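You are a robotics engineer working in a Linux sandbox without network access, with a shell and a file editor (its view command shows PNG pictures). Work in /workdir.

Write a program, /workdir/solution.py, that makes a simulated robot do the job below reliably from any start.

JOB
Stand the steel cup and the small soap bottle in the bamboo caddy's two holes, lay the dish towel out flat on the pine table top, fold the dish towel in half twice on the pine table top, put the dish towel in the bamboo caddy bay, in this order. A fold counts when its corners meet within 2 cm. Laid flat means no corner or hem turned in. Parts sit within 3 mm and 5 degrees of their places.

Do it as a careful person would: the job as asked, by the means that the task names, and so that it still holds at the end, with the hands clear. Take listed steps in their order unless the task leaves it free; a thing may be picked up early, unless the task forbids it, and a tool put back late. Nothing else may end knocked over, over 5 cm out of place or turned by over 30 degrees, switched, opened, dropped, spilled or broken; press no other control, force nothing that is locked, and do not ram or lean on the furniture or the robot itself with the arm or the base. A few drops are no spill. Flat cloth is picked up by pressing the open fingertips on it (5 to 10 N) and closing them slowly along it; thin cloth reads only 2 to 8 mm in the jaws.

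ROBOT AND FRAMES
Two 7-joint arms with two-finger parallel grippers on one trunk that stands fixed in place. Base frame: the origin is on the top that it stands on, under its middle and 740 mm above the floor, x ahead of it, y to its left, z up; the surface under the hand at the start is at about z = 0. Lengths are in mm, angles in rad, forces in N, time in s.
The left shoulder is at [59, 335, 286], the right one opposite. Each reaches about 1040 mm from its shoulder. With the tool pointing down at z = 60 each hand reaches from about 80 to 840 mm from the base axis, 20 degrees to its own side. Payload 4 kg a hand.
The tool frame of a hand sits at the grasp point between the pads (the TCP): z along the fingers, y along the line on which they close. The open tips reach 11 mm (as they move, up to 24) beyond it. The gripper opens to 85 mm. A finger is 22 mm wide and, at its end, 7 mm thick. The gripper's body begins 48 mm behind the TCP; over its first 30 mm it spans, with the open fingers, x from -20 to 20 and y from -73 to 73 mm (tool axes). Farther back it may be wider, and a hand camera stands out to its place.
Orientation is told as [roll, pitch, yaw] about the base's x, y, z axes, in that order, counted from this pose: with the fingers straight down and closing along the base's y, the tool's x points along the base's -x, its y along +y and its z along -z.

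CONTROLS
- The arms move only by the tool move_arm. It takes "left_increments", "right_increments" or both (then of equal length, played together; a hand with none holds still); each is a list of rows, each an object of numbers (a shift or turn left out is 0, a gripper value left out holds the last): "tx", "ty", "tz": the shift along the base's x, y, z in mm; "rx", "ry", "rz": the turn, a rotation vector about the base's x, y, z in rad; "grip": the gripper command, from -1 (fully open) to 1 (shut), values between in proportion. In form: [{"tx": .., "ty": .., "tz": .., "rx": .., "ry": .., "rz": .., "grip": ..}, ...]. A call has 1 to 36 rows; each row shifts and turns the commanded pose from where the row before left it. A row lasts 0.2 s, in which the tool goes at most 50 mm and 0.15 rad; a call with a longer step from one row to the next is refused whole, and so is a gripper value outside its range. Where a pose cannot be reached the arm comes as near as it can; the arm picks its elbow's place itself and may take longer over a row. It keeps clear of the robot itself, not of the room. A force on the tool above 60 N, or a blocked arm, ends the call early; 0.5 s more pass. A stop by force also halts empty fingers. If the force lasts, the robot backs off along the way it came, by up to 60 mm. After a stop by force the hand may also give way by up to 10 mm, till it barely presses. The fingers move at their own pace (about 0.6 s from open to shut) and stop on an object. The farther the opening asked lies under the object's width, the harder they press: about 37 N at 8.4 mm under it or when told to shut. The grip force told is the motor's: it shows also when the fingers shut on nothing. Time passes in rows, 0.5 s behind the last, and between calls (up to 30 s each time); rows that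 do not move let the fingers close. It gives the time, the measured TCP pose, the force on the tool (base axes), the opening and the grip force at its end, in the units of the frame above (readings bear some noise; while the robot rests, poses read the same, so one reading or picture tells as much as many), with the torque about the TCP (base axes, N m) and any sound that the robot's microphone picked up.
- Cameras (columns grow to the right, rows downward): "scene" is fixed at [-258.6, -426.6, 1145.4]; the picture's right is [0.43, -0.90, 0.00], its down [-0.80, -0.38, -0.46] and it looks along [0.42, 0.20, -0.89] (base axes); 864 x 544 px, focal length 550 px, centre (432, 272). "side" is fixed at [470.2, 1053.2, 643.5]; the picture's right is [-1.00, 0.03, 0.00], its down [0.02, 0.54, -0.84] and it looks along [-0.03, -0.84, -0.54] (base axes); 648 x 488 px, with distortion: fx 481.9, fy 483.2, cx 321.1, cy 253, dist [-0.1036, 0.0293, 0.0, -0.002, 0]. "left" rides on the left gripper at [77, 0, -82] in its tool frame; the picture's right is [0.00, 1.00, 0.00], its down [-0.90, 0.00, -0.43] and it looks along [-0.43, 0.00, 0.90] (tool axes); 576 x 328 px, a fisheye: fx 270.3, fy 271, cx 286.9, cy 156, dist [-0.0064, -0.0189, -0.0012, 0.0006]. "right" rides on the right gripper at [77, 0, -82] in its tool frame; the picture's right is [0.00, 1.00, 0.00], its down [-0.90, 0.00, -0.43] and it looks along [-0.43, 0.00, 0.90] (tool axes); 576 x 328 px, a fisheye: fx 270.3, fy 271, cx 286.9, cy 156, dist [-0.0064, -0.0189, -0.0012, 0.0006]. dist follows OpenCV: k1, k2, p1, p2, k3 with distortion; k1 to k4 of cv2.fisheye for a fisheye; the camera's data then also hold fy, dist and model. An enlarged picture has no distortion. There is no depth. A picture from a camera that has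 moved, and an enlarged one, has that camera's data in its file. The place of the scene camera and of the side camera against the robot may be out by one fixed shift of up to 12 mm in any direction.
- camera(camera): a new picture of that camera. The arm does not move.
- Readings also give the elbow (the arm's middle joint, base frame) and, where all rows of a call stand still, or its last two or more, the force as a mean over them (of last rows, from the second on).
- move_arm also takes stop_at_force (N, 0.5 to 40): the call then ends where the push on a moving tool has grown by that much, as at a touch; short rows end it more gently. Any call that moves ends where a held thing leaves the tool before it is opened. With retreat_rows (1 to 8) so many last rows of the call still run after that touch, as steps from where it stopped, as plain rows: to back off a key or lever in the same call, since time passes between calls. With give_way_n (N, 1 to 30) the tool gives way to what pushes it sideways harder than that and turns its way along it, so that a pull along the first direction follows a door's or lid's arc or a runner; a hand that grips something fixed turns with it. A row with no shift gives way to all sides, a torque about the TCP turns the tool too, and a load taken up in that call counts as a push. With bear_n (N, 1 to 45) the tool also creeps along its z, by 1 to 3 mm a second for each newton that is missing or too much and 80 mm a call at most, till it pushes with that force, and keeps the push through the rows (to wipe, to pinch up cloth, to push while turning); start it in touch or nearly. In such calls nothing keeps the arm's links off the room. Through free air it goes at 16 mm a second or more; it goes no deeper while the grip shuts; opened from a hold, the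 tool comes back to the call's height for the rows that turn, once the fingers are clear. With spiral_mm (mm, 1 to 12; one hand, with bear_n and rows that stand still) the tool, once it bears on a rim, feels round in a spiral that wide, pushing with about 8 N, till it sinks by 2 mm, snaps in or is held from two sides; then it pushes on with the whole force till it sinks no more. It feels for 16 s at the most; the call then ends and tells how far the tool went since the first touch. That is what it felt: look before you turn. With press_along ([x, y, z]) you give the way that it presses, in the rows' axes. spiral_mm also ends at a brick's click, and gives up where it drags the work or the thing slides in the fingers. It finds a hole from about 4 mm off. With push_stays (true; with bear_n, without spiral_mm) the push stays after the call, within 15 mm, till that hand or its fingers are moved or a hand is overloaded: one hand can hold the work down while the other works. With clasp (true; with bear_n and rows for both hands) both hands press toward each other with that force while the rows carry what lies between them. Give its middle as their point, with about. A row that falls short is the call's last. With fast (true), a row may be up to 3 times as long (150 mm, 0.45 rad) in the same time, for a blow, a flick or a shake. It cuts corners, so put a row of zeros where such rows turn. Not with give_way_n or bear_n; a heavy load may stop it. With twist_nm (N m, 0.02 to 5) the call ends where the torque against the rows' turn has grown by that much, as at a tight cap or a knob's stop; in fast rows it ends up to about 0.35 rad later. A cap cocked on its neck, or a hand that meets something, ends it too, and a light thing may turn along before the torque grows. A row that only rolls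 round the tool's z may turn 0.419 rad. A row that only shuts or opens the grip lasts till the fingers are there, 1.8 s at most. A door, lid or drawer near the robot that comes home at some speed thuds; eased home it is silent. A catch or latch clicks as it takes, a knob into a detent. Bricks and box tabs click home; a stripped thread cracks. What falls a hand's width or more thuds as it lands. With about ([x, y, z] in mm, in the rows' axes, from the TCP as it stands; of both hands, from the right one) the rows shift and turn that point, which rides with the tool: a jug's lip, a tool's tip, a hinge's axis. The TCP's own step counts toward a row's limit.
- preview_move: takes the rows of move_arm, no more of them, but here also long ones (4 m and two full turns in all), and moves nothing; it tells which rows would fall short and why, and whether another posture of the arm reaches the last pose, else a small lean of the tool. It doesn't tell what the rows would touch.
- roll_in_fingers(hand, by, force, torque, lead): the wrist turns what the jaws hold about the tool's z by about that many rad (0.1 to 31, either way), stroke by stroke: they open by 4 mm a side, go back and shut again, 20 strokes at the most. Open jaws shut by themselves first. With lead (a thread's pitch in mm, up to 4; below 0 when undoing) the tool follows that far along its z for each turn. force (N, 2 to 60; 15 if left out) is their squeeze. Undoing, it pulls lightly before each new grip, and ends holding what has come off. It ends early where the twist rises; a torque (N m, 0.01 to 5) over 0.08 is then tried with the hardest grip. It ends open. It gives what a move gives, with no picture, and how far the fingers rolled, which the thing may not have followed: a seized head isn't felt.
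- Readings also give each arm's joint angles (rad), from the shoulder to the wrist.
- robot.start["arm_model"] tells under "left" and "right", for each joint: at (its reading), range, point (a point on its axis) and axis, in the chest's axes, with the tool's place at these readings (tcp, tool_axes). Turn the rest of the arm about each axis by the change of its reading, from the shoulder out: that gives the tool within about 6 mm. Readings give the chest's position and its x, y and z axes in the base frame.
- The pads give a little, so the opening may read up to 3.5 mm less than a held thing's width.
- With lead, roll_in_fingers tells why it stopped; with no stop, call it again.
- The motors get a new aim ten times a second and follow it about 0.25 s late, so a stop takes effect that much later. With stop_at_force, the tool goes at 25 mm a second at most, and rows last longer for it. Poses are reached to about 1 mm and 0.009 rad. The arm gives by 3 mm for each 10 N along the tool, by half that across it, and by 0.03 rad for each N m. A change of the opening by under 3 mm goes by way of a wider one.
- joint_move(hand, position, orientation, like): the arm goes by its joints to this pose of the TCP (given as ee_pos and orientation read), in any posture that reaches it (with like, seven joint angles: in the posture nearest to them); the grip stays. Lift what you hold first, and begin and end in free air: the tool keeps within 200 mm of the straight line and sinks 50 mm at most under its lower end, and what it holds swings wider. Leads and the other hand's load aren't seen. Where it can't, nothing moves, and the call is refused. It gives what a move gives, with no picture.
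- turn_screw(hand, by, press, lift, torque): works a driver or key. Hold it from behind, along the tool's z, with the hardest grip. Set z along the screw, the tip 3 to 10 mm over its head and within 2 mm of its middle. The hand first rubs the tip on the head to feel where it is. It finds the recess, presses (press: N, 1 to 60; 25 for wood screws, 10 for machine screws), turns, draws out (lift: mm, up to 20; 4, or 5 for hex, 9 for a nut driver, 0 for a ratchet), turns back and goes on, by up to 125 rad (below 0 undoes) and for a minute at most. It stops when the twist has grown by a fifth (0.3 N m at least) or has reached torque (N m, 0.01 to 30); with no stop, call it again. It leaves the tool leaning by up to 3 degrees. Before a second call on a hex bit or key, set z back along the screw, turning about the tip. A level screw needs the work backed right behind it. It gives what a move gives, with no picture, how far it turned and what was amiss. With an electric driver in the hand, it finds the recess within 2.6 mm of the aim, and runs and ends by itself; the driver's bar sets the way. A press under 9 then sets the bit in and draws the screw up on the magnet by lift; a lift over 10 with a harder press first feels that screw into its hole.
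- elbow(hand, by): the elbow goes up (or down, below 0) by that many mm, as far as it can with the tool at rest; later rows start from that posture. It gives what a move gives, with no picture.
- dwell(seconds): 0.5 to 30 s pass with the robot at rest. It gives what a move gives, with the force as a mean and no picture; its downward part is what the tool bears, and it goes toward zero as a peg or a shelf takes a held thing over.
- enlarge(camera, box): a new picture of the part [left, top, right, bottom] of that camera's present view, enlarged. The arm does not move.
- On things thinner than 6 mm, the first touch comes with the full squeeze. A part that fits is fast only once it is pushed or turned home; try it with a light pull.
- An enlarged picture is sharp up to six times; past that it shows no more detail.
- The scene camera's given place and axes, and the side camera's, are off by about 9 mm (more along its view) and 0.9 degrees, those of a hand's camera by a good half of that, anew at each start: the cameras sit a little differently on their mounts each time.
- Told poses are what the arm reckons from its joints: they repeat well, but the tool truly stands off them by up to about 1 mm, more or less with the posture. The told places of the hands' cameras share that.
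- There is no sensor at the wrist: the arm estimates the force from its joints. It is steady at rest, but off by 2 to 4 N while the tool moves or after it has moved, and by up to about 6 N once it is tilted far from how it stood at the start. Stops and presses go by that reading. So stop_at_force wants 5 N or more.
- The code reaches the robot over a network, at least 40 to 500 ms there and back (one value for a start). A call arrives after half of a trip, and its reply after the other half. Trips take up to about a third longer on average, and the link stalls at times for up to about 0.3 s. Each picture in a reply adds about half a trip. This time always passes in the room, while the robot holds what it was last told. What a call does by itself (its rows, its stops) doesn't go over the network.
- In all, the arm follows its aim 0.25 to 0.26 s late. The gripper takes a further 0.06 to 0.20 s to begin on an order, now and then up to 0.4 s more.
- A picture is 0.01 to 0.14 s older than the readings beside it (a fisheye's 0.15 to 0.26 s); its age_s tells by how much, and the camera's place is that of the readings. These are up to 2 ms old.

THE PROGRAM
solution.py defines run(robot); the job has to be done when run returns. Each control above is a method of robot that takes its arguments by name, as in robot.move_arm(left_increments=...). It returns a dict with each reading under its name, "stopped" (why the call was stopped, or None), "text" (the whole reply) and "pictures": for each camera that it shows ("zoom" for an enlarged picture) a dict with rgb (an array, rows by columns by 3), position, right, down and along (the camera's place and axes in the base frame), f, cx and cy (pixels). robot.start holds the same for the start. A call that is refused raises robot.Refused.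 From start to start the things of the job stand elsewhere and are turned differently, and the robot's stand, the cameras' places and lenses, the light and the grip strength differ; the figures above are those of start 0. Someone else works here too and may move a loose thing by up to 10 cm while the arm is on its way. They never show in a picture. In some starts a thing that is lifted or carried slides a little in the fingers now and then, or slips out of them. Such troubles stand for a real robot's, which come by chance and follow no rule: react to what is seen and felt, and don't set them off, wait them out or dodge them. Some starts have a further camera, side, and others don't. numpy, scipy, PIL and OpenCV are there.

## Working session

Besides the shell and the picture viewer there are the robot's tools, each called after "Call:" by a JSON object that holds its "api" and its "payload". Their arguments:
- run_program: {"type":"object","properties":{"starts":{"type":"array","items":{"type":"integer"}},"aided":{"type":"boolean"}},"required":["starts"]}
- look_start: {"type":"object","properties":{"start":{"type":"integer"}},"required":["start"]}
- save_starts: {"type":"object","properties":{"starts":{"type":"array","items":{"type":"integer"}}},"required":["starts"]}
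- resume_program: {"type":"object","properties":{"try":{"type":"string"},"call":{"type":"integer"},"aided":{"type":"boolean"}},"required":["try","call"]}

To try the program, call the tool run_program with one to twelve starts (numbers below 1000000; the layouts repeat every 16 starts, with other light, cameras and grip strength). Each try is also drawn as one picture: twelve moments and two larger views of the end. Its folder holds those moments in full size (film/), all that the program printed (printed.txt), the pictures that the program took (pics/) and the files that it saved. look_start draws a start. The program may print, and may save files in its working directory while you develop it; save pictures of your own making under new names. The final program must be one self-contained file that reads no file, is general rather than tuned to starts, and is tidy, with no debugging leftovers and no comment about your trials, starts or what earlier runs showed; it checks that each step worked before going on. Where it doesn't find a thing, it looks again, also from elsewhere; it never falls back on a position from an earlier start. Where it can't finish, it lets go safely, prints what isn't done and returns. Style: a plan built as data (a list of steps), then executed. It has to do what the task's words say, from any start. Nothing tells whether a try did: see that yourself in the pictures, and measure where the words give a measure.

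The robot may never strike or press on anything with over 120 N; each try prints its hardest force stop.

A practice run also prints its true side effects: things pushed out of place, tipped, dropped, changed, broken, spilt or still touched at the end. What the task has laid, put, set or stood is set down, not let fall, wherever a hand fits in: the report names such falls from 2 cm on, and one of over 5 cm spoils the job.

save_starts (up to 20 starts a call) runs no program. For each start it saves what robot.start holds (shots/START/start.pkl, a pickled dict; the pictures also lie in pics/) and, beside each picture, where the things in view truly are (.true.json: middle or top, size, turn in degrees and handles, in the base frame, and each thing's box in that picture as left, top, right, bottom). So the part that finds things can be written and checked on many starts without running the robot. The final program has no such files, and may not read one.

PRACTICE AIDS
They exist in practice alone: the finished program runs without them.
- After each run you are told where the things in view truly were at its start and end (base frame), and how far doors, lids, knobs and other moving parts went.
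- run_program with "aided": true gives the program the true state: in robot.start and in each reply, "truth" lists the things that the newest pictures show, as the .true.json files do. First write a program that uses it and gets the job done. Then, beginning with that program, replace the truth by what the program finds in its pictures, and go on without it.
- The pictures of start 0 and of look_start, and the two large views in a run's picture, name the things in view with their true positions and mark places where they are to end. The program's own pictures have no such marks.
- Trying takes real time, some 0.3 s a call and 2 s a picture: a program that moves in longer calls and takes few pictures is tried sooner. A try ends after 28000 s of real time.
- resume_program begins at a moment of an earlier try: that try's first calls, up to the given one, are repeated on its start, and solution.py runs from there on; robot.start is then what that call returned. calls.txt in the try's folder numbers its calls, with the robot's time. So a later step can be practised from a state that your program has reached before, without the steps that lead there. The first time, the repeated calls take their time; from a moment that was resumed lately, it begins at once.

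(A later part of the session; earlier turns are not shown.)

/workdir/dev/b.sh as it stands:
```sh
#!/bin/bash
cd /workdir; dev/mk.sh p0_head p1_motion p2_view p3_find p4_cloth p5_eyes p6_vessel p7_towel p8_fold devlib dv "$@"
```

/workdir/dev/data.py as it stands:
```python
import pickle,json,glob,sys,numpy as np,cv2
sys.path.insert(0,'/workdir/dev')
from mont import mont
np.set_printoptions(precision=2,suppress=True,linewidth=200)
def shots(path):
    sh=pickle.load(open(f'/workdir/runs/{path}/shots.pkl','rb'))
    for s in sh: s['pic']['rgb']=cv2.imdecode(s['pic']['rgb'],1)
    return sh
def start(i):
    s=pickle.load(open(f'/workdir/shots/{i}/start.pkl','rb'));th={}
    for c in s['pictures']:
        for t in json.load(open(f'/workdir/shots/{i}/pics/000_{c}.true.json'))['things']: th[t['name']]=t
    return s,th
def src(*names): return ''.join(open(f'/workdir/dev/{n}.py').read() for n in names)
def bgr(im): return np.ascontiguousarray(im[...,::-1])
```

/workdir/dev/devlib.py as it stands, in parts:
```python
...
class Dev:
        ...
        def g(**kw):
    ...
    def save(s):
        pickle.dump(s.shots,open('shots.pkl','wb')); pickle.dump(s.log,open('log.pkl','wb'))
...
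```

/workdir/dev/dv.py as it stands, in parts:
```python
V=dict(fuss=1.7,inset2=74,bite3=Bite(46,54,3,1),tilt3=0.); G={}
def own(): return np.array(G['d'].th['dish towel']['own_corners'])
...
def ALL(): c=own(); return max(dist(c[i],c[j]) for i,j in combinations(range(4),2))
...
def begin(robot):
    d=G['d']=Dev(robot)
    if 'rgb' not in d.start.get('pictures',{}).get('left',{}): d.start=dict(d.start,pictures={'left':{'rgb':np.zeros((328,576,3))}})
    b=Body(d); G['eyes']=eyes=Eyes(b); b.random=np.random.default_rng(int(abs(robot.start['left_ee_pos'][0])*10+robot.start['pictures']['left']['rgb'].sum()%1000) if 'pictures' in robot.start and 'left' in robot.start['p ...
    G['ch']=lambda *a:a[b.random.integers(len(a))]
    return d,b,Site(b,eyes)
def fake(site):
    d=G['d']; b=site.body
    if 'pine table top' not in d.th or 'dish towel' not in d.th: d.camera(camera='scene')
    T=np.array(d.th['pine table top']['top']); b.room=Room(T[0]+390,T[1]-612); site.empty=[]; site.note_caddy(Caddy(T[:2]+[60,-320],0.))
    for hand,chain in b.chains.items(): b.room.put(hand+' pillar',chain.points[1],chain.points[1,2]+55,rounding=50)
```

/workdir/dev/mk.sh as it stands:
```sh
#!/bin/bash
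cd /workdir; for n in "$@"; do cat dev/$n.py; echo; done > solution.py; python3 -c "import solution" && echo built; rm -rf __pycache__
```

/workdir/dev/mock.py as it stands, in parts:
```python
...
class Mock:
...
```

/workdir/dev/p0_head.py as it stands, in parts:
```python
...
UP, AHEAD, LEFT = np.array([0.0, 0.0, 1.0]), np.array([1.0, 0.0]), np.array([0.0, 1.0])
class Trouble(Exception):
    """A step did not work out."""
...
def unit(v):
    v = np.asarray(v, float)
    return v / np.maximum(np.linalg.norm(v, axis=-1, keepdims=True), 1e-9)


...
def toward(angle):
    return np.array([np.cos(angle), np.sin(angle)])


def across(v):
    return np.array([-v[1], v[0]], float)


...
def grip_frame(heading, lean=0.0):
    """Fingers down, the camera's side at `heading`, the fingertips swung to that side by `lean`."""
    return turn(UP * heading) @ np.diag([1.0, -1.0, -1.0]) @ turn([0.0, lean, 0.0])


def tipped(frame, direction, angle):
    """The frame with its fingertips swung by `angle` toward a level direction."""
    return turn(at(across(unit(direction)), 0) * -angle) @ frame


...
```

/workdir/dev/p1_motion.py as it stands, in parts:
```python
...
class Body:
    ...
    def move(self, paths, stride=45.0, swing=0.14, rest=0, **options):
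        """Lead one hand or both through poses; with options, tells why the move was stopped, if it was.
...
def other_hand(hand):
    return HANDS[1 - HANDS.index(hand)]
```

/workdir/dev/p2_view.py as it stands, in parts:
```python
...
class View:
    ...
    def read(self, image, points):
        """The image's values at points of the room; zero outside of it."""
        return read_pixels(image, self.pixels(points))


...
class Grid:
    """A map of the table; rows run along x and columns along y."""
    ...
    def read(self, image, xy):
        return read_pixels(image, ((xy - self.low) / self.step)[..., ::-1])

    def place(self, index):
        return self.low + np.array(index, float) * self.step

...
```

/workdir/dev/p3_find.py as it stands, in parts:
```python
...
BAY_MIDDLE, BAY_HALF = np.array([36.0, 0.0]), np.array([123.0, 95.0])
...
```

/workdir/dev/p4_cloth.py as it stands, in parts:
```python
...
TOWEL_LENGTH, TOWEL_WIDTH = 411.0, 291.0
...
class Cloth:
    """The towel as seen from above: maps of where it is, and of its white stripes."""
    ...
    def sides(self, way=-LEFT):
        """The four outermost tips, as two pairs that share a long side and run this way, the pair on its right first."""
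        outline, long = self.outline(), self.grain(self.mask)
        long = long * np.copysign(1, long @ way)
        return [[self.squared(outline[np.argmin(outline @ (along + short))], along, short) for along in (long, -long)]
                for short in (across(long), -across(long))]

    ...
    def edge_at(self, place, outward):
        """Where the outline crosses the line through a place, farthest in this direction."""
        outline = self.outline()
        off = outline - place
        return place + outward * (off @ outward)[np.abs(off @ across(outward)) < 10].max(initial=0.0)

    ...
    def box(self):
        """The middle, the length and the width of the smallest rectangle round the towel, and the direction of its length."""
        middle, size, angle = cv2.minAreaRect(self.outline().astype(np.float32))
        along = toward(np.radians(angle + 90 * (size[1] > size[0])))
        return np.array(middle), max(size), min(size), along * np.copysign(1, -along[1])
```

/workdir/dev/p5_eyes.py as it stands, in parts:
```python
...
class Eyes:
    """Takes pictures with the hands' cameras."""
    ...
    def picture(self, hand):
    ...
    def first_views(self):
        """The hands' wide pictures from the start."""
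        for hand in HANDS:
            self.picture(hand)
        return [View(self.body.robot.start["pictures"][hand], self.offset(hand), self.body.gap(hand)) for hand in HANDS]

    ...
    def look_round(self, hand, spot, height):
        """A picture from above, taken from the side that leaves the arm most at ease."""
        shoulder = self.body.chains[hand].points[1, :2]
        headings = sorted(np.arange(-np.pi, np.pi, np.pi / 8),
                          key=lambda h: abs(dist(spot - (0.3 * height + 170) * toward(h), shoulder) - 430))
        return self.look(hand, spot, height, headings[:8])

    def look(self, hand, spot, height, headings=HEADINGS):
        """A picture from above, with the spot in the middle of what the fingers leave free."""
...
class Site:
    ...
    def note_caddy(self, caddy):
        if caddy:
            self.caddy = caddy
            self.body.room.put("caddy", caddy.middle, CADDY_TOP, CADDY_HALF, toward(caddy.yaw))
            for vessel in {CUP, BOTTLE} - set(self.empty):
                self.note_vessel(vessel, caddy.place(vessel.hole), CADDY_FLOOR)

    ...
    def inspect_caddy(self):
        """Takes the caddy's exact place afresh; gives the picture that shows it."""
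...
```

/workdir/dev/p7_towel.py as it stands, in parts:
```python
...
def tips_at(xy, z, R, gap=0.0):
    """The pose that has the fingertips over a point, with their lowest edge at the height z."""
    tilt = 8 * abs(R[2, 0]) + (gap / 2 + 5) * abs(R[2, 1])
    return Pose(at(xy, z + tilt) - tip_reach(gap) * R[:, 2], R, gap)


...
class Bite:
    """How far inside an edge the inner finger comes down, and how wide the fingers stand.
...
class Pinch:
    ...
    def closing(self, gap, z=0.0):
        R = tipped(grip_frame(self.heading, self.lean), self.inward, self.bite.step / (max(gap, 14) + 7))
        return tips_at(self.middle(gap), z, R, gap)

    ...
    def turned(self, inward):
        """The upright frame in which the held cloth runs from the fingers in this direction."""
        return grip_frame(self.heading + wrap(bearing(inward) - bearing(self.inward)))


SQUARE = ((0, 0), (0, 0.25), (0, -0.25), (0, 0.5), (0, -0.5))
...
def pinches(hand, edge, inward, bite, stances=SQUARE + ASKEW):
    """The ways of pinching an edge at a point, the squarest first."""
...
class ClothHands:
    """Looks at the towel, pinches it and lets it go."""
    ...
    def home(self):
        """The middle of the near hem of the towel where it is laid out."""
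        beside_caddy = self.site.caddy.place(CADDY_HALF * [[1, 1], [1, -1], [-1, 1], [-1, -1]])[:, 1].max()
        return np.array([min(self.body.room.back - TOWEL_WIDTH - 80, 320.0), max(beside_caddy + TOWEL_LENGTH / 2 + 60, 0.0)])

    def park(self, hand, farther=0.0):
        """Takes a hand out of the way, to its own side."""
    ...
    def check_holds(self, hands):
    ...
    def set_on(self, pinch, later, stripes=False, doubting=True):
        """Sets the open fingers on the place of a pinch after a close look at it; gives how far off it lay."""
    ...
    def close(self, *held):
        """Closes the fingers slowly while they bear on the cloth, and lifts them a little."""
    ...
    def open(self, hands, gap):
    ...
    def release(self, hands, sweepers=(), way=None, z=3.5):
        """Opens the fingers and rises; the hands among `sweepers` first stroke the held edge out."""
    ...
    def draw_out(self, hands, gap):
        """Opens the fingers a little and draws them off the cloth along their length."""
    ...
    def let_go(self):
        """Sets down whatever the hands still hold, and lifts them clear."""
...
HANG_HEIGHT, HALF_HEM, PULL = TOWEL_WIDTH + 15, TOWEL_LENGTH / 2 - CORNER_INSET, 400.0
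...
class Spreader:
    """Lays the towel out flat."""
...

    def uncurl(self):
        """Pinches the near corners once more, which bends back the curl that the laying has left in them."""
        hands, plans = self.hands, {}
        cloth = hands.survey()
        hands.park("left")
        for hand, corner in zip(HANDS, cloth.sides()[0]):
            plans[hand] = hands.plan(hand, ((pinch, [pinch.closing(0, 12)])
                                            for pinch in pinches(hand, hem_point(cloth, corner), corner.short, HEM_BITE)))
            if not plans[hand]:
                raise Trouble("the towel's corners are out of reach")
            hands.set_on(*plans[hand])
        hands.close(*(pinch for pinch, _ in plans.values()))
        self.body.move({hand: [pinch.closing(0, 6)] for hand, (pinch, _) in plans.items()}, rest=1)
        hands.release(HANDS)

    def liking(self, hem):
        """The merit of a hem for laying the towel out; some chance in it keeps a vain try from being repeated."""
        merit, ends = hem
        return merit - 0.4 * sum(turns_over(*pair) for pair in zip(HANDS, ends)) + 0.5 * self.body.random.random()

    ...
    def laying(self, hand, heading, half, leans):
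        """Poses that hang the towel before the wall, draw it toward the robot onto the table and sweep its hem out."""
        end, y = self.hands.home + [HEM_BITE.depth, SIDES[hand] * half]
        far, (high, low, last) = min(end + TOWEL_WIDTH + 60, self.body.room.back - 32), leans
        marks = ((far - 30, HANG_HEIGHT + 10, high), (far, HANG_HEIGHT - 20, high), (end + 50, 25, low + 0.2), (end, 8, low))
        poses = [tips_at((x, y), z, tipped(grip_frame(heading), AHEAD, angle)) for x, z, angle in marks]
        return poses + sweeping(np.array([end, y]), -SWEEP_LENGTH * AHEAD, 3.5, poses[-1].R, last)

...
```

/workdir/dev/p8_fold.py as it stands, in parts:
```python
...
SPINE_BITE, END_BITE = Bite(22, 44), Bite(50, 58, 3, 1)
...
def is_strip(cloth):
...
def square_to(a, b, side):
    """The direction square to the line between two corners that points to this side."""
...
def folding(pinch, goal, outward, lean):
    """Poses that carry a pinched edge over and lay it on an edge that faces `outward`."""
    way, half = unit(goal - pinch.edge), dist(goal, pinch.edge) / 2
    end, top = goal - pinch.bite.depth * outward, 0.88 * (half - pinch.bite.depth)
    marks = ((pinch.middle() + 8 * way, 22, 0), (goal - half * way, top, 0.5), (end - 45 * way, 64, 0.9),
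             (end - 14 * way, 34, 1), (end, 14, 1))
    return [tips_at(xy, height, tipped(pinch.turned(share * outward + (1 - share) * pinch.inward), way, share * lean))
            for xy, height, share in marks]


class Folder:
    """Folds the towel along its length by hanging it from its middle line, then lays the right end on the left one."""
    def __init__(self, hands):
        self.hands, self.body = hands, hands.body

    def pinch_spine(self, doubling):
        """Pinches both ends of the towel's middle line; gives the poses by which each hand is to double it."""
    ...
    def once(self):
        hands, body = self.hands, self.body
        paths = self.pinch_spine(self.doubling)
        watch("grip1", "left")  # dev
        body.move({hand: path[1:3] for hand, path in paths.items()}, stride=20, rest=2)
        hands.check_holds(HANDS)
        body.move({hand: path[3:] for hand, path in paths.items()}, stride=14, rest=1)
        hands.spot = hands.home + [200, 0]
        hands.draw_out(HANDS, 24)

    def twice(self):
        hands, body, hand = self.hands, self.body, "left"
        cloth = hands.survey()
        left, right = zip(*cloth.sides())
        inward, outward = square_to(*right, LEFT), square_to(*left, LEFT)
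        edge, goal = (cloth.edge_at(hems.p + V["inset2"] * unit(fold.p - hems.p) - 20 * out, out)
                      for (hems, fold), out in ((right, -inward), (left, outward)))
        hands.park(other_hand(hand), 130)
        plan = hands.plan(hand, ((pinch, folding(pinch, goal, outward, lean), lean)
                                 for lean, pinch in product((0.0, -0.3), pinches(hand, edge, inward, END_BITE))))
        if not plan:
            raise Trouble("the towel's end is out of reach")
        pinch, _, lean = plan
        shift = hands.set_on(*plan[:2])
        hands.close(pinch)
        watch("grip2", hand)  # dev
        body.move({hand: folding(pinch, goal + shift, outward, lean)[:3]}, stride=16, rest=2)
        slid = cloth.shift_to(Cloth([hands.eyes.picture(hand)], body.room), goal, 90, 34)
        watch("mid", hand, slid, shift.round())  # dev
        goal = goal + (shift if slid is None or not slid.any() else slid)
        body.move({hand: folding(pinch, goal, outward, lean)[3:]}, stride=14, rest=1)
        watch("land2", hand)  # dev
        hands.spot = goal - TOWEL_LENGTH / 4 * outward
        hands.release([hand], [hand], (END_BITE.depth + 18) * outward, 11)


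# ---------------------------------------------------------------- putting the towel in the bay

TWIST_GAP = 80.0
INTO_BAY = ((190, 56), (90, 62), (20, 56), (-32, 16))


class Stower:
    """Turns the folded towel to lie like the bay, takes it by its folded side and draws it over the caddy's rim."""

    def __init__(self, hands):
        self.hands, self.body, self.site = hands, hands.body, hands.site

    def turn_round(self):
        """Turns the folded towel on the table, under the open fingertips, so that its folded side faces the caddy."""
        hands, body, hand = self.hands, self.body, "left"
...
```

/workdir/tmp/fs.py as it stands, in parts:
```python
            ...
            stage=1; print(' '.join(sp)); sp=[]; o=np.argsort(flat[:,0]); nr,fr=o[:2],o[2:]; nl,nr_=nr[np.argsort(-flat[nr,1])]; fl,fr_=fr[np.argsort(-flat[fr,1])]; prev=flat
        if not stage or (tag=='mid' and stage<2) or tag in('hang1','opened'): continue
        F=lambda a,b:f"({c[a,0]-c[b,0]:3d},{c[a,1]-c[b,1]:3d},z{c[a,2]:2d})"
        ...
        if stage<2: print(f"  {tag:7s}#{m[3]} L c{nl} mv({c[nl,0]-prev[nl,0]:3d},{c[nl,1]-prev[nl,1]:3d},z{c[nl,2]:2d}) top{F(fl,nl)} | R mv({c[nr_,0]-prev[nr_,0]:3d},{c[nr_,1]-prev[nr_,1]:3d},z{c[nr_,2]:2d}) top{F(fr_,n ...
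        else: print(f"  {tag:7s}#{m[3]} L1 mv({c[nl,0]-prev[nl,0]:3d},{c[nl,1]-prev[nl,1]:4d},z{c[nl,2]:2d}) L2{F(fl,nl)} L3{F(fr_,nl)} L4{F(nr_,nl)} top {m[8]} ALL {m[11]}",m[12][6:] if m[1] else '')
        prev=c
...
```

View /workdir/tmp/a.png

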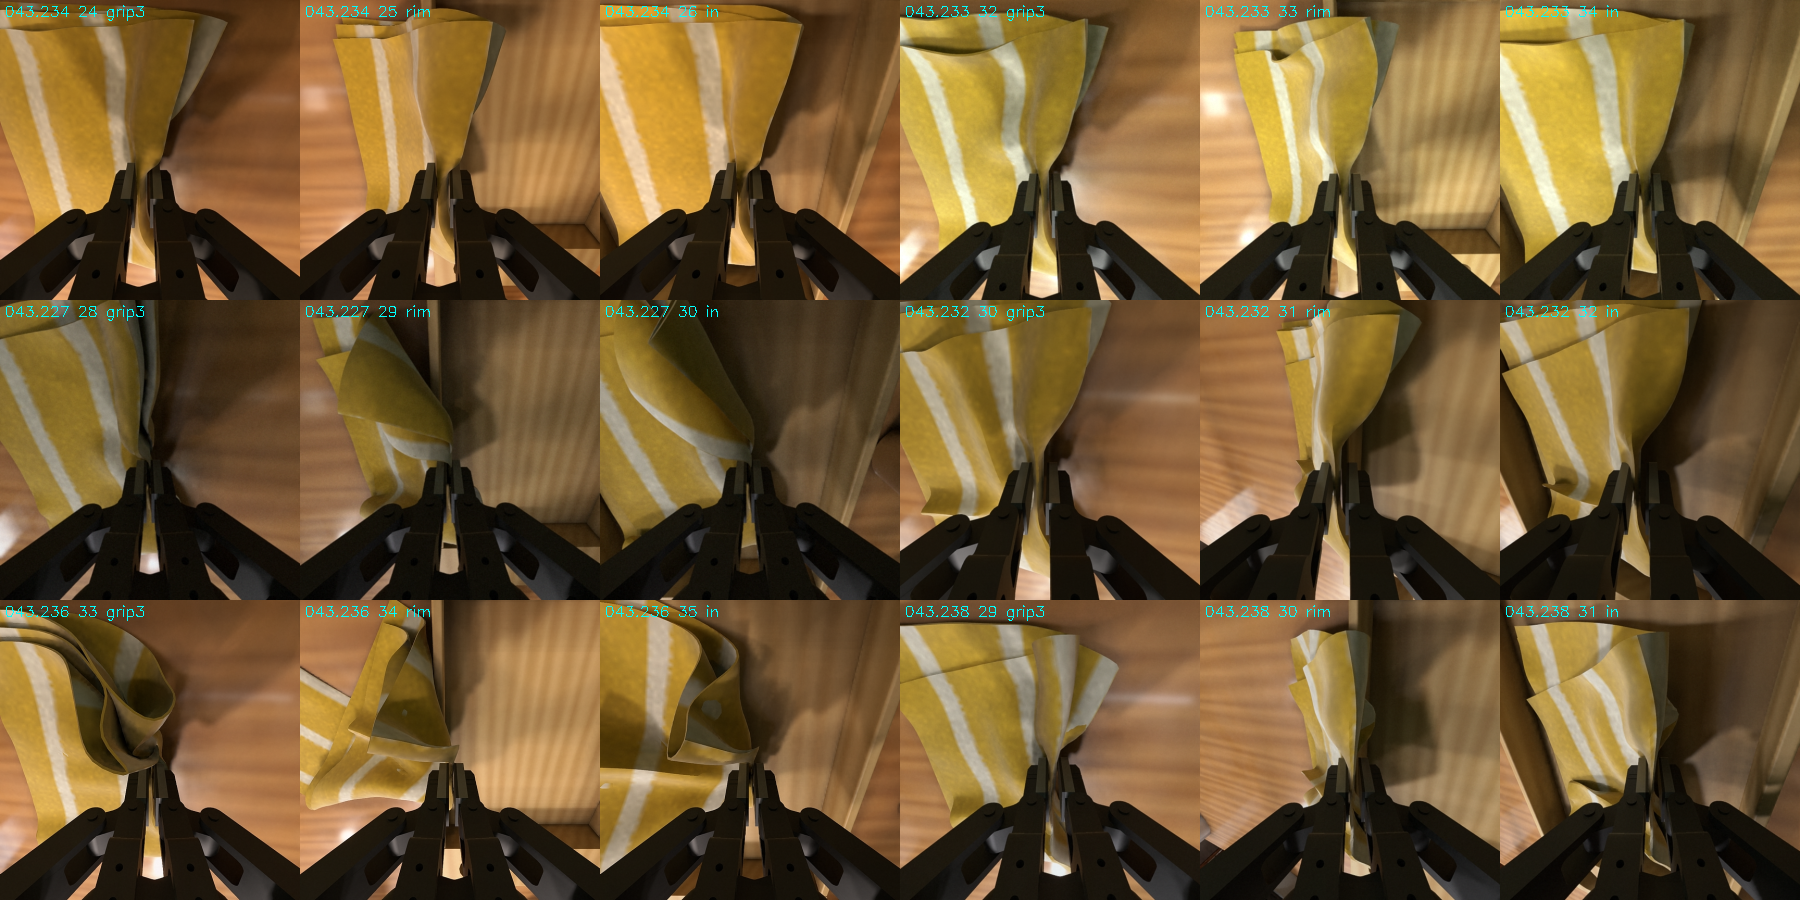

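```bash
cd /workdir; cp dev/p8_fold.py dev/p8_v5.py; python - <<'E'
s=open('dev/p8_fold.py').read()
a=s.index('    def twice(self):')
s=s[:a]+'''    def twice(self):
        hands, body, hand = self.hands, self.body, "left"
        cloth = hands.survey()
        lying, lifted = list(zip(*cloth.sides()))[::int(self.toward[1])]
        inward, outward = square_to(*lifted, self.toward), square_to(*lying, self.toward)
        edge, goal = (cloth.edge_at(hems.p + V["inset2"] * unit(fold.p - hems.p) - 20 * out, out)
                      for (hems, fold), out in ((lifted, -inward), (lying, outward)))
        hands.park(other_hand(hand), 130)
        plan = hands.plan(hand, ((pinch, folding(pinch, goal, outward, lean), lean)
                                 for lean, pinch in product((0.0, -0.3), pinches(hand, edge, inward, END_BITE))))
        if not plan:
            raise Trouble("the towel's end is out of reach")
        pinch, _, lean = plan
        shift = hands.set_on(*plan[:2])
        hands.close(pinch)
        watch("grip2", hand)  # dev
        body.move({hand: folding(pinch, goal + shift, outward, lean)[:3]}, stride=16, rest=2)
        slid = cloth.shift_to(Cloth([hands.eyes.picture(hand)], body.room), goal, 90, 34)
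        watch("mid", hand, slid, shift.round())  # dev
        goal = goal + (shift if slid is None or not slid.any() else slid)
        body.move({hand: folding(pinch, goal, outward, lean)[3:]}, stride=14, rest=1)
        watch("land2", hand)  # dev
        hands.spot = goal - TOWEL_LENGTH / 4 * outward
        hands.release([hand], [hand], (END_BITE.depth + 12) * outward, 11)


# ---------------------------------------------------------------- putting the towel in the bay

PACKET_LENGTH, PACKET_HANG = TOWEL_LENGTH / 2 + 6, 235.0


class Stower:
    """Lifts the folded towel by its open end, which keeps the corners together, and lays it down along the bay."""

    def __init__(self, folder):
        self.folder, self.hands, self.body, self.site = folder, folder.hands, folder.body, folder.hands.site

    def hanging(self, pinch, aside, tilts, lean):
        """Poses that lift the pinched end, bring it over the bay and draw it down toward the bay's far end."""
        caddy, held = self.site.caddy, PACKET_LENGTH - pinch.bite.depth
        along, first = toward(caddy.yaw), -PACKET_LENGTH / 2
        high, low = (tipped(tipped(pinch.turned(-along), along, tilt), across(along), lean) for tilt in tilts)
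        marks = ((first + 50, 130, PACKET_HANG, high), (first + 50, 0, PACKET_HANG, high), (first + 6, 0, held + 22, high),
                 (first + 6 + held / 2, 0, held / 2 + 18, low), (first + held + 2, 0, 14, low))
        lift = [pinch.closing(0, 30), tips_at(pinch.middle() + 50 * pinch.inward, 150, pinch.closing(0).R)]
        return lift + [tips_at(caddy.place(BAY_MIDDLE + [u, v + aside]), z, R) for u, v, z, R in marks]

    def stow(self):
        hands, body, hand = self.hands, self.body, "right"
        hands.park("left")
        self.site.inspect_caddy()
        cloth = hands.survey()
        middle, _, _, along = cloth.box()
        inward = -along * np.sign(along @ self.folder.toward)
        off = V["off3"] * across(inward) * -np.sign(across(inward) @ AHEAD)
        aside = off @ across(inward) * -1
        body.target = "caddy"
        hands.park("left")
        plan = hands.plan(hand, ((pinch, self.hanging(pinch, aside, *stance), stance)
                                 for stance in product(((0, 0), (0.3, 0), (0.6, 0), (0.6, 0.25)), (0, 0.3, -0.3))
                                 for pinch in pinches(hand, cloth.edge_at(middle + off, -inward), inward, V["bite3"], SQUARE[:3])))
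        if not plan:
            raise Trouble("the folded towel is out of reach")
        hands.set_on(*plan[:2])
        hands.close(plan[0])
        watch("grip3", hand)  # dev
        note("X stance", plan[2])  # dev
        path = self.hanging(plan[0], aside, *plan[2])
        body.move({hand: path[:4]}, stride=18, swing=0.1, rest=2)
        watch("rim", hand)  # dev
        hands.check_holds([hand])
        body.move({hand: path[4:]}, stride=12, rest=1)
        watch("in", hand)  # dev
        hands.spot = self.site.caddy.place(BAY_MIDDLE)
        hands.draw_out([hand], 44)
        body.target = None
'''
s=s.replace('''    end, top = goal - pinch.bite.depth * outward,''','''    end, top = goal - (pinch.bite.depth - V["over2"]) * outward,''')
s=s.replace('''        self.hands, self.body = hands, hands.body

    def pinch_spine''','''        self.hands, self.body, self.toward = hands, hands.body, -LEFT

    def pinch_spine''')
s=s.replace('''        hands, body = self.hands, self.body
        paths = self.pinch_spine(self.doubling)''','''        hands, body = self.hands, self.body
        near, far = (np.array([corner.p for corner in side]) for side in hands.survey().sides())
        skew = (far - near).mean(axis=0) @ unit((far + near)[0] - (far + near)[1])
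        self.toward = -LEFT if skew > -2 else LEFT
        note("X skew", round(skew, 1))  # dev
        paths = self.pinch_spine(self.doubling)''')
open('dev/p8_fold.py','w').write(s)
s=open('dev/dv.py').read()
s=s.replace("tilt3=0.)","off3=0,over2=7)")
open('dev/dv.py','w').write(s)
s=open('dev/p7_towel.py').read()
a=s.index('    def uncurl(self):'); b=s.index('    def liking(')
open('dev/p7_v8.py','w').write(s)
s=s[:a]+s[b:]
s=s.replace("TOWEL_LENGTH / 2 + 60, 0.0)","TOWEL_LENGTH / 2 + 75, 0.0)")
open('dev/p7_towel.py','w').write(s)
E
cat > dev/e36.py <<'E'
def run(robot):
    d,b,site=begin(robot); fake(site); t=ClothHands(site); S,F=Spreader(t),Folder(t); W=Stower(F); ch=G['ch']
    def attempt(f,n,*a):
        for k in range(n):
            try: f(*a); return True
            except Trouble as e: note('TROUBLE',f.__name__,e); t.let_go()
    try:
        G['eyes'].first_views(); _s=t.survey; cap=[330]
        def survey(*a):
            if d.t>cap[0]: raise TimeoutError
            return _s(*a)
        t.survey=survey
        V.update(inset2=ch(62,72),bite3=ch(Bite(42,50,3,1),Bite(50,58,3,1)),off3=ch(0,18)); note({k:V[k] for k in 'inset2 bite3 off3'.split()})
        if attempt(S.spread,1):
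            cap[0]=9999
            if attempt(F.once,2):
                watch('fold1',t.survey())
                if is_strip(t.survey()) and attempt(F.twice,2):
                    watch('fold2',t.survey())
                    if ALL()<80 and attempt(W.stow,1): watch('stow',t.survey())
    except (Trouble,TimeoutError) as e: note('END',e)
    finally: d.save()
E
cat > tmp/m9.py <<'E'
exec(open('/workdir/dev/mock.py').read())
def note(*a):
    if str(a[0]).startswith('X st'): print(a[1:],end=' ')
def watch(*a): pass
class Rect(Cloth):
    def __init__(s,room,lo,hi,ax):
        s.grid=g=Grid((60,room.right),(room.back+12,room.right+1260),1.5); s.mask=((g.xy>lo)&(g.xy<hi)).all(-1); s.cover=s.mask.astype(np.float32); s.area=s.mask.sum()*2.25; s.share=s.area/411/291
        s.white=s.cover*(np.abs((g.xy[...,ax]-lo[ax]-34+29.5)%59-29.5)<7).astype(np.float32); s.seen=np.ones_like(s.cover)
    def shift_to(s,*a,**k): return np.zeros(2)
_C=Cloth
for i,sg in product(map(int,sys.argv[1:]),(-1,1)):
    m=Mock(i); d,b,site=begin(m); fake(site); t=ClothHands(site); H=t.home; Cloth=lambda *a:None; site.inspect_caddy=lambda:site.eyes.look_round('right',site.caddy.place((-110,0)),280); Eyes.picture=lambda s,h:None
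    site.empty=[]; site.note_caddy(site.caddy)
    def at_(lo,hi,ax):
        def sv():
            t.cloth=Rect(b.room,lo,hi,ax); sp=t.cloth.middle(); t.park('right'); t.eyes.look('left',sp,410); return t.cloth
        t.survey=sv
    F=Folder(t); W=Stower(F); print('layout',i,sg,H,end=' '); F.toward=sg*LEFT
    for name,f,lo,hi,ax in (('2',F.twice,H+[125,-205],H+[275,205],0),('stow',W.stow,H+[125,min(0,210*sg)],H+[275,max(0,210*sg)],0)):
        at_(lo,hi,ax); t0=m.t; s0=m.swings; c0=time.time()
        try: r=f(); print(name,round(m.t-t0),m.swings-s0,f'cpu{time.time()-c0:.0f}',end=' | ',flush=True)
        except Trouble as e: print(name,"TROUBLE",e); break
    print()
E
dev/b.sh e36; (timeout 400 python tmp/m9.py 4 0 > tmp/o1 2>&1 &  timeout 400 python tmp/m9.py 9 7 12 > tmp/o2 2>&1; wait); cat tmp/o1 tmp/o2
```

```text
built
layout 4 -1 [317.  138.5] 2 54 6 cpu1 | (((0, 0), 0),) stow 49 1 cpu3 | 
layout 4 1 [317.  138.5] 2 50 5 cpu1 | 
  no posture
  no posture
stow TROUBLE the folded towel is out of reach

layout 0 -1 [320.   38.5] 2 44 4 cpu1 | (((0, 0), 0),) stow 62 5 cpu1 | 
layout 0 1 [320.   38.5] 2 44 4 cpu1 | 
  right merit -13 miss 1.0 room 20 at [ 388. -345.  260.] ball 6 [ 320. -321.  600.] slack 202 j4 at [ 344. -345.  212.] own -4 mast 133 other -13 q0 [ 1.2  1.1  0.7  0.7 -0.4  1.3  2.3]
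  right merit -13 miss 1.9 room 30 at [ 359. -345.  236.] ball 3 [  40. -519.  661.] slack 51 j4 at [ 337. -345.  212.] own 220 mast 147 other -13 q0 [ 1.2  1.1  0.5  0.7 -0.2  1.3  2.2]
stow TROUBLE the folded towel is out of reach

layout 9 -1 [317.   0.] 2 48 6 cpu1 | (((0.3, 0), 0),) stow 50 2 cpu2 | 
layout 9 1 [317.   0.] 2 40 4 cpu1 | 
  right merit -12 miss 2.5 room 11 at [ 430. -488.   69.] ball 3 [ 264. -517.  603.] slack 126 j4 at [ 294. -488.  213.] own 70 mast 180 other -12 q0 [ 0.9  1.2  0.5  0.4 -0.4  1.6  2.4]
  right merit -12 miss 0.5 room 15 at [ 424. -128.  218.] ball 5 [ 273. -196.  604.] slack 141 j6 at [517. 116. 175.] own 206 mast 180 other -12 q0 [ 0.9  1.2  0.5  0.4 -0.4  1.6  2.4]
stow TROUBLE the folded towel is out of reach

layout 7 -1 [267.   38.5] 2 31 1 cpu0 | (((0, 0), 0.3),) stow 64 5 cpu4 | 
layout 7 1 [267.   38.5] 2 35 2 cpu1 | (((0, 0), 0.3),) stow 82 10 cpu3 | 
layout 12 -1 [320.  138.5] 2 47 5 cpu1 | (((0, 0), 0),) stow 48 2 cpu1 | 
layout 12 1 [320.  138.5] 2 47 5 cpu1 | 
  no posture
  no posture
stow TROUBLE the folded towel is out of reach
```

```bash
cd /workdir; python - <<'E'
s=open('dev/p8_fold.py').read()
s=s.replace('''        self.toward = -LEFT if skew > -2 else LEFT\n''','')
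open('dev/p8_fold.py','w').write(s)
s=open('dev/p7_towel.py').read()
s=s.replace('''        marks = ((far - 30, HANG_HEIGHT + 10, high), (far, HANG_HEIGHT - 20, high), (end + 50, 25, low + 0.2), (end, 8, low))
        poses = [tips_at((x, y), z, tipped(grip_frame(heading), AHEAD, angle)) for x, z, angle in marks]''','''        marks = ((far - 30, HANG_HEIGHT + 10, high), (far, HANG_HEIGHT - 20, high), (end + 50, 25, low + 0.2), (end, 8, low))
        poses = [tips_at((x, y + V["drift"] * min(z / HANG_HEIGHT, 1)), z, tipped(grip_frame(heading), AHEAD, angle)) for x, z, angle in marks]''')
open('dev/p7_towel.py','w').write(s)
s=open('dev/dv.py').read()
s=s.replace("over2=7)","over2=7,drift=0)")
open('dev/dv.py','w').write(s)
s=open('dev/e36.py').read()
s=s.replace("off3=ch(0,18));","off3=ch(0,18),drift=ch(0,15));").replace("bite3 off3'","bite3 off3 drift'")
open('dev/e36.py','w').write(s)
s=open('tmp/fs.py').read()
# all relative to the bottom corner of the lying (right) end
s=s.replace('''        else: print(f"  {tag:7s}#{m[3]} L1 mv({c[nl,0]-prev[nl,0]:3d},{c[nl,1]-prev[nl,1]:4d},z{c[nl,2]:2d}) L2{F(fl,nl)} L3{F(fr_,nl)} L4{F(nr_,nl)} top''','''        else: print(f"  {tag:7s}#{m[3]} a@({c[fr_,0]:3d},{c[fr_,1]:4d},z{c[fr_,2]:2d}) b{F(nr_,fr_)} c{F(nl,fr_)} d{F(fl,fr_)} top''')
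s=s.replace("if not stage or (tag=='mid' and stage<2) or tag in('hang1','opened'): continue","if not stage or (tag=='mid' and stage<2) or tag in('hang1','opened','grip1'): continue")
open('tmp/fs.py','w').write(s)
E
dev/b.sh e36
```

```text
built
```

Call:
{"api": "run_program", "payload": {"starts": [240,241,242,243,244,245,246,248,249,250,252,254], "aided": true}}

```text
start 240: the program ran to its end; ended at 339 s after 149 calls; force stops 0; side effects: none; picture: runs/044_start240/film.png
truly, at the start (base frame, mm): steel brush cup middle [531.0, -520.0, 43.0], turned -88.0 degrees; small soap bottle middle [174.0, -535.0, 59.0], turned -99.0 degrees; dish towel middle [457.0, 392.0, 24.0], its own corners [[326.0, 427.0, 3.0], [436.0, 393.0, 2.0], [599.0, 332.0, 15.0], [430.0, 287.0, 1.0]], 24% lying open; pine table top top [348.0, -25.0, 0.0], turned -90.0 degrees; bamboo caddy bay top [444.0, -345.0, 6.0], turned -90.0 degrees; bamboo caddy middle [408.0, -345.0, 20.0], turned -90.0 degrees
truly, at the end (base frame, mm): steel brush cup middle [531.0, -520.0, 43.0], turned -88.0 degrees; small soap bottle middle [174.0, -535.0, 59.0], turned -99.0 degrees; dish towel middle [440.0, -347.0, 17.0], its own corners [[536.0, -422.0, 29.0], [520.0, -404.0, 22.0], [535.0, -405.0, 7.0], [400.0, -377.0, 12.0]], 23% lying open; pine table top top [348.0, -25.0, 0.0], turned -90.0 degrees; bamboo caddy bay top [445.0, -345.0, 6.0], turned -90.0 degrees; bamboo caddy middle [408.0, -345.0, 20.0], turned -90.0 degrees

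start 241: the program ran to its end; ended at 451 s after 215 calls; force stops 0; side effects: none; picture: runs/044_start241/film.png
truly, at the start (base frame, mm): steel brush cup middle [255.0, -636.0, 43.0], turned -173.0 degrees; small soap bottle middle [391.0, -652.0, 59.0], turned 114.0 degrees; dish towel middle [516.0, 309.0, 19.0], its own corners [[417.0, 399.0, 6.0], [515.0, 321.0, 1.0], [626.0, 209.0, 2.0], [508.0, 268.0, 6.0]], 24% lying open; pine table top top [348.0, -125.0, 0.0], turned -90.0 degrees; bamboo caddy bay top [444.0, -445.0, 6.0], turned -90.0 degrees; bamboo caddy middle [408.0, -445.0, 20.0], turned -90.0 degrees
truly, at the end (base frame, mm): steel brush cup middle [255.0, -636.0, 43.0], turned -173.0 degrees; small soap bottle middle [391.0, -652.0, 59.0], turned 114.0 degrees; dish towel middle [454.0, -462.0, 13.0], its own corners [[502.0, -508.0, 28.0], [527.0, -492.0, 45.0], [563.0, -504.0, 21.0], [549.0, -484.0, 26.0]], 23% lying open; pine table top top [348.0, -125.0, 0.0], turned -90.0 degrees; bamboo caddy bay top [445.0, -445.0, 6.0], turned -90.0 degrees; bamboo caddy middle [408.0, -445.0, 20.0], turned -90.0 degrees

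start 242: the program ran to its end; ended at 351 s after 161 calls; force stops 0; side effects: none; picture: runs/044_start242/film.png
truly, at the start (base frame, mm): steel brush cup middle [405.0, -625.0, 43.0], turned -160.0 degrees; small soap bottle middle [73.0, -646.0, 59.0], turned 32.0 degrees; dish towel middle [489.0, 345.0, 28.0], its own corners [[371.0, 369.0, 2.0], [468.0, 346.0, 1.0], [609.0, 317.0, 2.0], [500.0, 234.0, 1.0]], 20% lying open; pine table top top [348.0, -125.0, 0.0], turned -90.0 degrees; bamboo caddy bay top [444.0, -445.0, 6.0], turned -90.0 degrees; bamboo caddy middle [408.0, -445.0, 20.0], turned -90.0 degrees
truly, at the end (base frame, mm): steel brush cup middle [405.0, -625.0, 43.0], turned -160.0 degrees; small soap bottle middle [73.0, -646.0, 59.0], turned 32.0 degrees; dish towel middle [431.0, -4.0, 6.0], its own corners [[494.0, 232.0, 1.0], [320.0, 105.0, 13.0], [477.0, -216.0, 1.0], [437.0, -27.0, 11.0]], 49% lying open; pine table top top [348.0, -125.0, 0.0], turned -90.0 degrees; bamboo caddy bay top [444.0, -445.0, 6.0], turned -90.0 degrees; bamboo caddy middle [408.0, -445.0, 20.0], turned -90.0 degrees

start 243: the program ran to its end; ended at 357 s after 151 calls; force stops 0; side effects: none; picture: runs/044_start243/film.png
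truly, at the start (base frame, mm): steel brush cup middle [450.0, -506.0, 43.0], turned 35.0 degrees; small soap bottle middle [264.0, -549.0, 59.0], turned -79.0 degrees; dish towel middle [429.0, 356.0, 21.0], its own corners [[301.0, 362.0, 6.0], [411.0, 359.0, 1.0], [559.0, 358.0, 4.0], [456.0, 241.0, 1.0]], 23% lying open; pine table top top [348.0, -25.0, 0.0], turned -90.0 degrees; bamboo caddy bay top [444.0, -345.0, 6.0], turned -90.0 degrees; bamboo caddy middle [408.0, -345.0, 20.0], turned -90.0 degrees
truly, at the end (base frame, mm): steel brush cup middle [450.0, -506.0, 43.0], turned 35.0 degrees; small soap bottle middle [264.0, -549.0, 59.0], turned -79.0 degrees; dish towel middle [450.0, -358.0, 11.0], its own corners [[540.0, -410.0, 34.0], [543.0, -380.0, 12.0], [559.0, -392.0, 13.0], [549.0, -400.0, 7.0]], 25% lying open; pine table top top [348.0, -25.0, 0.0], turned -90.0 degrees; bamboo caddy bay top [445.0, -345.0, 6.0], turned -90.0 degrees; bamboo caddy middle [408.0, -345.0, 20.0], turned -90.0 degrees

start 244: the program ran to its end; ended at 389 s after 162 calls; force stops 0; side effects: none; picture: runs/044_start244/film.png
truly, at the start (base frame, mm): steel brush cup middle [207.0, -421.0, 43.0], turned 118.0 degrees; small soap bottle middle [376.0, -436.0, 59.0], turned 106.0 degrees; dish towel middle [361.0, 504.0, 26.0], its own corners [[234.0, 499.0, 4.0], [341.0, 495.0, 1.0], [491.0, 505.0, 13.0], [338.0, 408.0, 1.0]], 24% lying open; pine table top top [298.0, 75.0, 0.0], turned -90.0 degrees; bamboo caddy bay top [394.0, -245.0, 6.0], turned -90.0 degrees; bamboo caddy middle [358.0, -245.0, 20.0], turned -90.0 degrees
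truly, at the end (base frame, mm): steel brush cup middle [207.0, -421.0, 43.0], turned 118.0 degrees; small soap bottle middle [376.0, -436.0, 59.0], turned 106.0 degrees; dish towel middle [388.0, -255.0, 11.0], its own corners [[484.0, -308.0, 28.0], [491.0, -303.0, 12.0], [497.0, -303.0, 7.0], [493.0, -303.0, 7.0]], 25% lying open; pine table top top [298.0, 75.0, 0.0], turned -90.0 degrees; bamboo caddy bay top [395.0, -245.0, 6.0], turned -90.0 degrees; bamboo caddy middle [358.0, -245.0, 20.0], turned -90.0 degrees

start 245: the program ran to its end; ended at 332 s after 130 calls; force stops 0; side effects: none; picture: runs/044_start245/film.png
truly, at the start (base frame, mm): steel brush cup middle [511.0, -624.0, 43.0], turned -83.0 degrees; small soap bottle middle [326.0, -639.0, 59.0], turned 171.0 degrees; dish towel middle [491.0, 305.0, 20.0], its own corners [[368.0, 355.0, 2.0], [486.0, 304.0, 1.0], [605.0, 238.0, 3.0], [468.0, 216.0, 1.0]], 22% lying open; pine table top top [348.0, -125.0, 0.0], turned -90.0 degrees; bamboo caddy bay top [444.0, -445.0, 6.0], turned -90.0 degrees; bamboo caddy middle [408.0, -445.0, 20.0], turned -90.0 degrees
truly, at the end (base frame, mm): steel brush cup middle [511.0, -624.0, 43.0], turned -83.0 degrees; small soap bottle middle [326.0, -639.0, 59.0], turned 171.0 degrees; dish towel middle [471.0, 0.0, 1.0], its own corners [[617.0, 210.0, 3.0], [324.0, 203.0, 9.0], [326.0, -208.0, 1.0], [617.0, -199.0, 13.0]], 100% lying open; pine table top top [348.0, -125.0, 0.0], turned -90.0 degrees; bamboo caddy bay top [444.0, -445.0, 6.0], turned -90.0 degrees; bamboo caddy middle [408.0, -445.0, 20.0], turned -90.0 degrees

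start 246: the program ran to its end; ended at 300 s after 145 calls; force stops 0; side effects: none; picture: runs/044_start246/film.png
truly, at the start (base frame, mm): steel brush cup middle [312.0, -553.0, 43.0], turned 96.0 degrees; small soap bottle middle [421.0, -520.0, 59.0], turned 16.0 degrees; dish towel middle [428.0, 367.0, 25.0], its own corners [[299.0, 347.0, 6.0], [418.0, 357.0, 1.0], [559.0, 350.0, 2.0], [409.0, 278.0, 1.0]], 23% lying open; pine table top top [348.0, -25.0, 0.0], turned -90.0 degrees; bamboo caddy bay top [444.0, -345.0, 6.0], turned -90.0 degrees; bamboo caddy middle [408.0, -345.0, 20.0], turned -90.0 degrees
truly, at the end (base frame, mm): steel brush cup middle [312.0, -553.0, 43.0], turned 96.0 degrees; small soap bottle middle [421.0, -520.0, 59.0], turned 16.0 degrees; dish towel middle [435.0, -350.0, 16.0], its own corners [[535.0, -420.0, 25.0], [537.0, -408.0, 7.0], [543.0, -401.0, 13.0], [372.0, -355.0, 8.0]], 24% lying open; pine table top top [348.0, -25.0, 0.0], turned -90.0 degrees; bamboo caddy bay top [444.0, -345.0, 6.0], turned -90.0 degrees; bamboo caddy middle [408.0, -345.0, 20.0], turned -90.0 degrees

start 248: the program ran to its end; ended at 476 s after 218 calls; force stops 0; side effects: none; picture: runs/044_start248/film.png
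truly, at the start (base frame, mm): steel brush cup middle [456.0, -514.0, 43.0], turned 96.0 degrees; small soap bottle middle [241.0, -541.0, 59.0], turned -60.0 degrees; dish towel middle [453.0, 336.0, 19.0], its own corners [[319.0, 374.0, 3.0], [437.0, 335.0, 2.0], [588.0, 300.0, 2.0], [407.0, 240.0, 2.0]], 26% lying open; pine table top top [348.0, -25.0, 0.0], turned -90.0 degrees; bamboo caddy bay top [444.0, -345.0, 6.0], turned -90.0 degrees; bamboo caddy middle [408.0, -345.0, 20.0], turned -90.0 degrees
truly, at the end (base frame, mm): steel brush cup middle [456.0, -514.0, 43.0], turned 96.0 degrees; small soap bottle middle [241.0, -541.0, 59.0], turned -60.0 degrees; dish towel middle [436.0, -343.0, 19.0], its own corners [[529.0, -423.0, 30.0], [512.0, -388.0, 13.0], [540.0, -413.0, 7.0], [387.0, -307.0, 9.0]], 24% lying open; pine table top top [348.0, -25.0, 0.0], turned -90.0 degrees; bamboo caddy bay top [445.0, -345.0, 6.0], turned -90.0 degrees; bamboo caddy middle [408.0, -345.0, 20.0], turned -90.0 degrees

start 249: the program ran to its end; ended at 355 s after 155 calls; force stops 0; side effects: none; picture: runs/044_start249/film.png
truly, at the start (base frame, mm): steel brush cup middle [116.0, -709.0, 43.0], turned 132.0 degrees; small soap bottle middle [87.0, -630.0, 59.0], turned -88.0 degrees; dish towel middle [354.0, 263.0, 22.0], its own corners [[267.0, 357.0, 4.0], [348.0, 280.0, 1.0], [461.0, 167.0, 1.0], [325.0, 212.0, 1.0]], 22% lying open; pine table top top [298.0, -175.0, 0.0], turned -90.0 degrees; bamboo caddy bay top [394.0, -495.0, 6.0], turned -90.0 degrees; bamboo caddy middle [358.0, -495.0, 20.0], turned -90.0 degrees
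truly, at the end (base frame, mm): steel brush cup middle [116.0, -709.0, 43.0], turned 132.0 degrees; small soap bottle middle [87.0, -630.0, 59.0], turned -88.0 degrees; dish towel middle [417.0, 27.0, 6.0], its own corners [[368.0, 239.0, 1.0], [431.0, 173.0, 1.0], [347.0, -218.0, 7.0], [595.0, -71.0, 1.0]], 59% lying open; pine table top top [298.0, -175.0, 0.0], turned -90.0 degrees; bamboo caddy bay top [394.0, -495.0, 6.0], turned -90.0 degrees

start 250: the program ran to its end; ended at 301 s after 129 calls; force stops 0; side effects: none; picture: runs/044_start250/film.png
truly, at the start (base frame, mm): steel brush cup middle [411.0, -551.0, 43.0], turned -179.0 degrees; small soap bottle middle [249.0, -564.0, 59.0], turned -72.0 degrees; dish towel middle [500.0, 409.0, 20.0], its own corners [[367.0, 424.0, 4.0], [493.0, 410.0, 2.0], [641.0, 384.0, 4.0], [450.0, 324.0, 2.0]], 26% lying open; pine table top top [348.0, -25.0, 0.0], turned -90.0 degrees; bamboo caddy bay top [444.0, -345.0, 6.0], turned -90.0 degrees; bamboo caddy middle [408.0, -345.0, 20.0], turned -90.0 degrees
truly, at the end (base frame, mm): steel brush cup middle [411.0, -551.0, 43.0], turned -179.0 degrees; small soap bottle middle [249.0, -564.0, 59.0], turned -72.0 degrees; dish towel middle [444.0, -334.0, 18.0], its own corners [[530.0, -426.0, 7.0], [499.0, -381.0, 19.0], [483.0, -385.0, 18.0], [410.0, -274.0, 22.0]], 25% lying open; pine table top top [348.0, -25.0, 0.0], turned -90.0 degrees; bamboo caddy bay top [445.0, -345.0, 6.0], turned -90.0 degrees; bamboo caddy middle [408.0, -345.0, 20.0], turned -90.0 degrees

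start 252: the program ran to its end; ended at 212 s after 95 calls; force stops 0; side effects: none; picture: runs/044_start252/film.png
truly, at the start (base frame, mm): steel brush cup middle [400.0, -443.0, 43.0], turned -71.0 degrees; small soap bottle middle [196.0, -406.0, 59.0], turned 54.0 degrees; dish towel middle [541.0, 448.0, 26.0], its own corners [[407.0, 469.0, 5.0], [528.0, 453.0, 1.0], [681.0, 418.0, 2.0], [549.0, 363.0, 1.0]], 21% lying open; pine table top top [348.0, 75.0, 0.0], turned -90.0 degrees; bamboo caddy bay top [444.0, -245.0, 6.0], turned -90.0 degrees; bamboo caddy middle [408.0, -245.0, 20.0], turned -90.0 degrees
truly, at the end (base frame, mm): steel brush cup middle [400.0, -443.0, 43.0], turned -71.0 degrees; small soap bottle middle [196.0, -406.0, 59.0], turned 54.0 degrees; dish towel middle [519.0, 47.0, 7.0], its own corners [[472.0, -78.0, 10.0], [447.0, 106.0, 4.0], [462.0, -72.0, 1.0], [458.0, -71.0, 1.0]], 29% lying open; pine table top top [348.0, 75.0, 0.0], turned -90.0 degrees; bamboo caddy bay top [444.0, -245.0, 6.0], turned -90.0 degrees; bamboo caddy middle [408.0, -245.0, 20.0], turned -90.0 degrees

start 254: the program ran to its end; ended at 369 s after 178 calls; force stops 0; side effects: none; picture: runs/044_start254/film.png
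truly, at the start (base frame, mm): steel brush cup middle [190.0, -455.0, 43.0], turned -100.0 degrees; small soap bottle middle [418.0, -464.0, 59.0], turned -103.0 degrees; dish towel middle [415.0, 440.0, 26.0], its own corners [[283.0, 442.0, 3.0], [406.0, 467.0, 1.0], [548.0, 437.0, 4.0], [418.0, 376.0, 4.0]], 20% lying open; pine table top top [348.0, 25.0, 0.0], turned -90.0 degrees; bamboo caddy bay top [444.0, -295.0, 6.0], turned -90.0 degrees; bamboo caddy middle [408.0, -295.0, 20.0], turned -90.0 degrees
truly, at the end (base frame, mm): steel brush cup middle [190.0, -455.0, 43.0], turned -100.0 degrees; small soap bottle middle [418.0, -464.0, 59.0], turned -103.0 degrees; dish towel middle [438.0, -314.0, 16.0], its own corners [[548.0, -330.0, 13.0], [536.0, -331.0, 17.0], [501.0, -355.0, 11.0], [535.0, -351.0, 14.0]], 22% lying open; pine table top top [348.0, 25.0, 0.0], turned -90.0 degrees; bamboo caddy bay top [445.0, -295.0, 6.0], turned -90.0 degrees; bamboo caddy middle [408.0, -295.0, 20.0], turned -90.0 degrees
```

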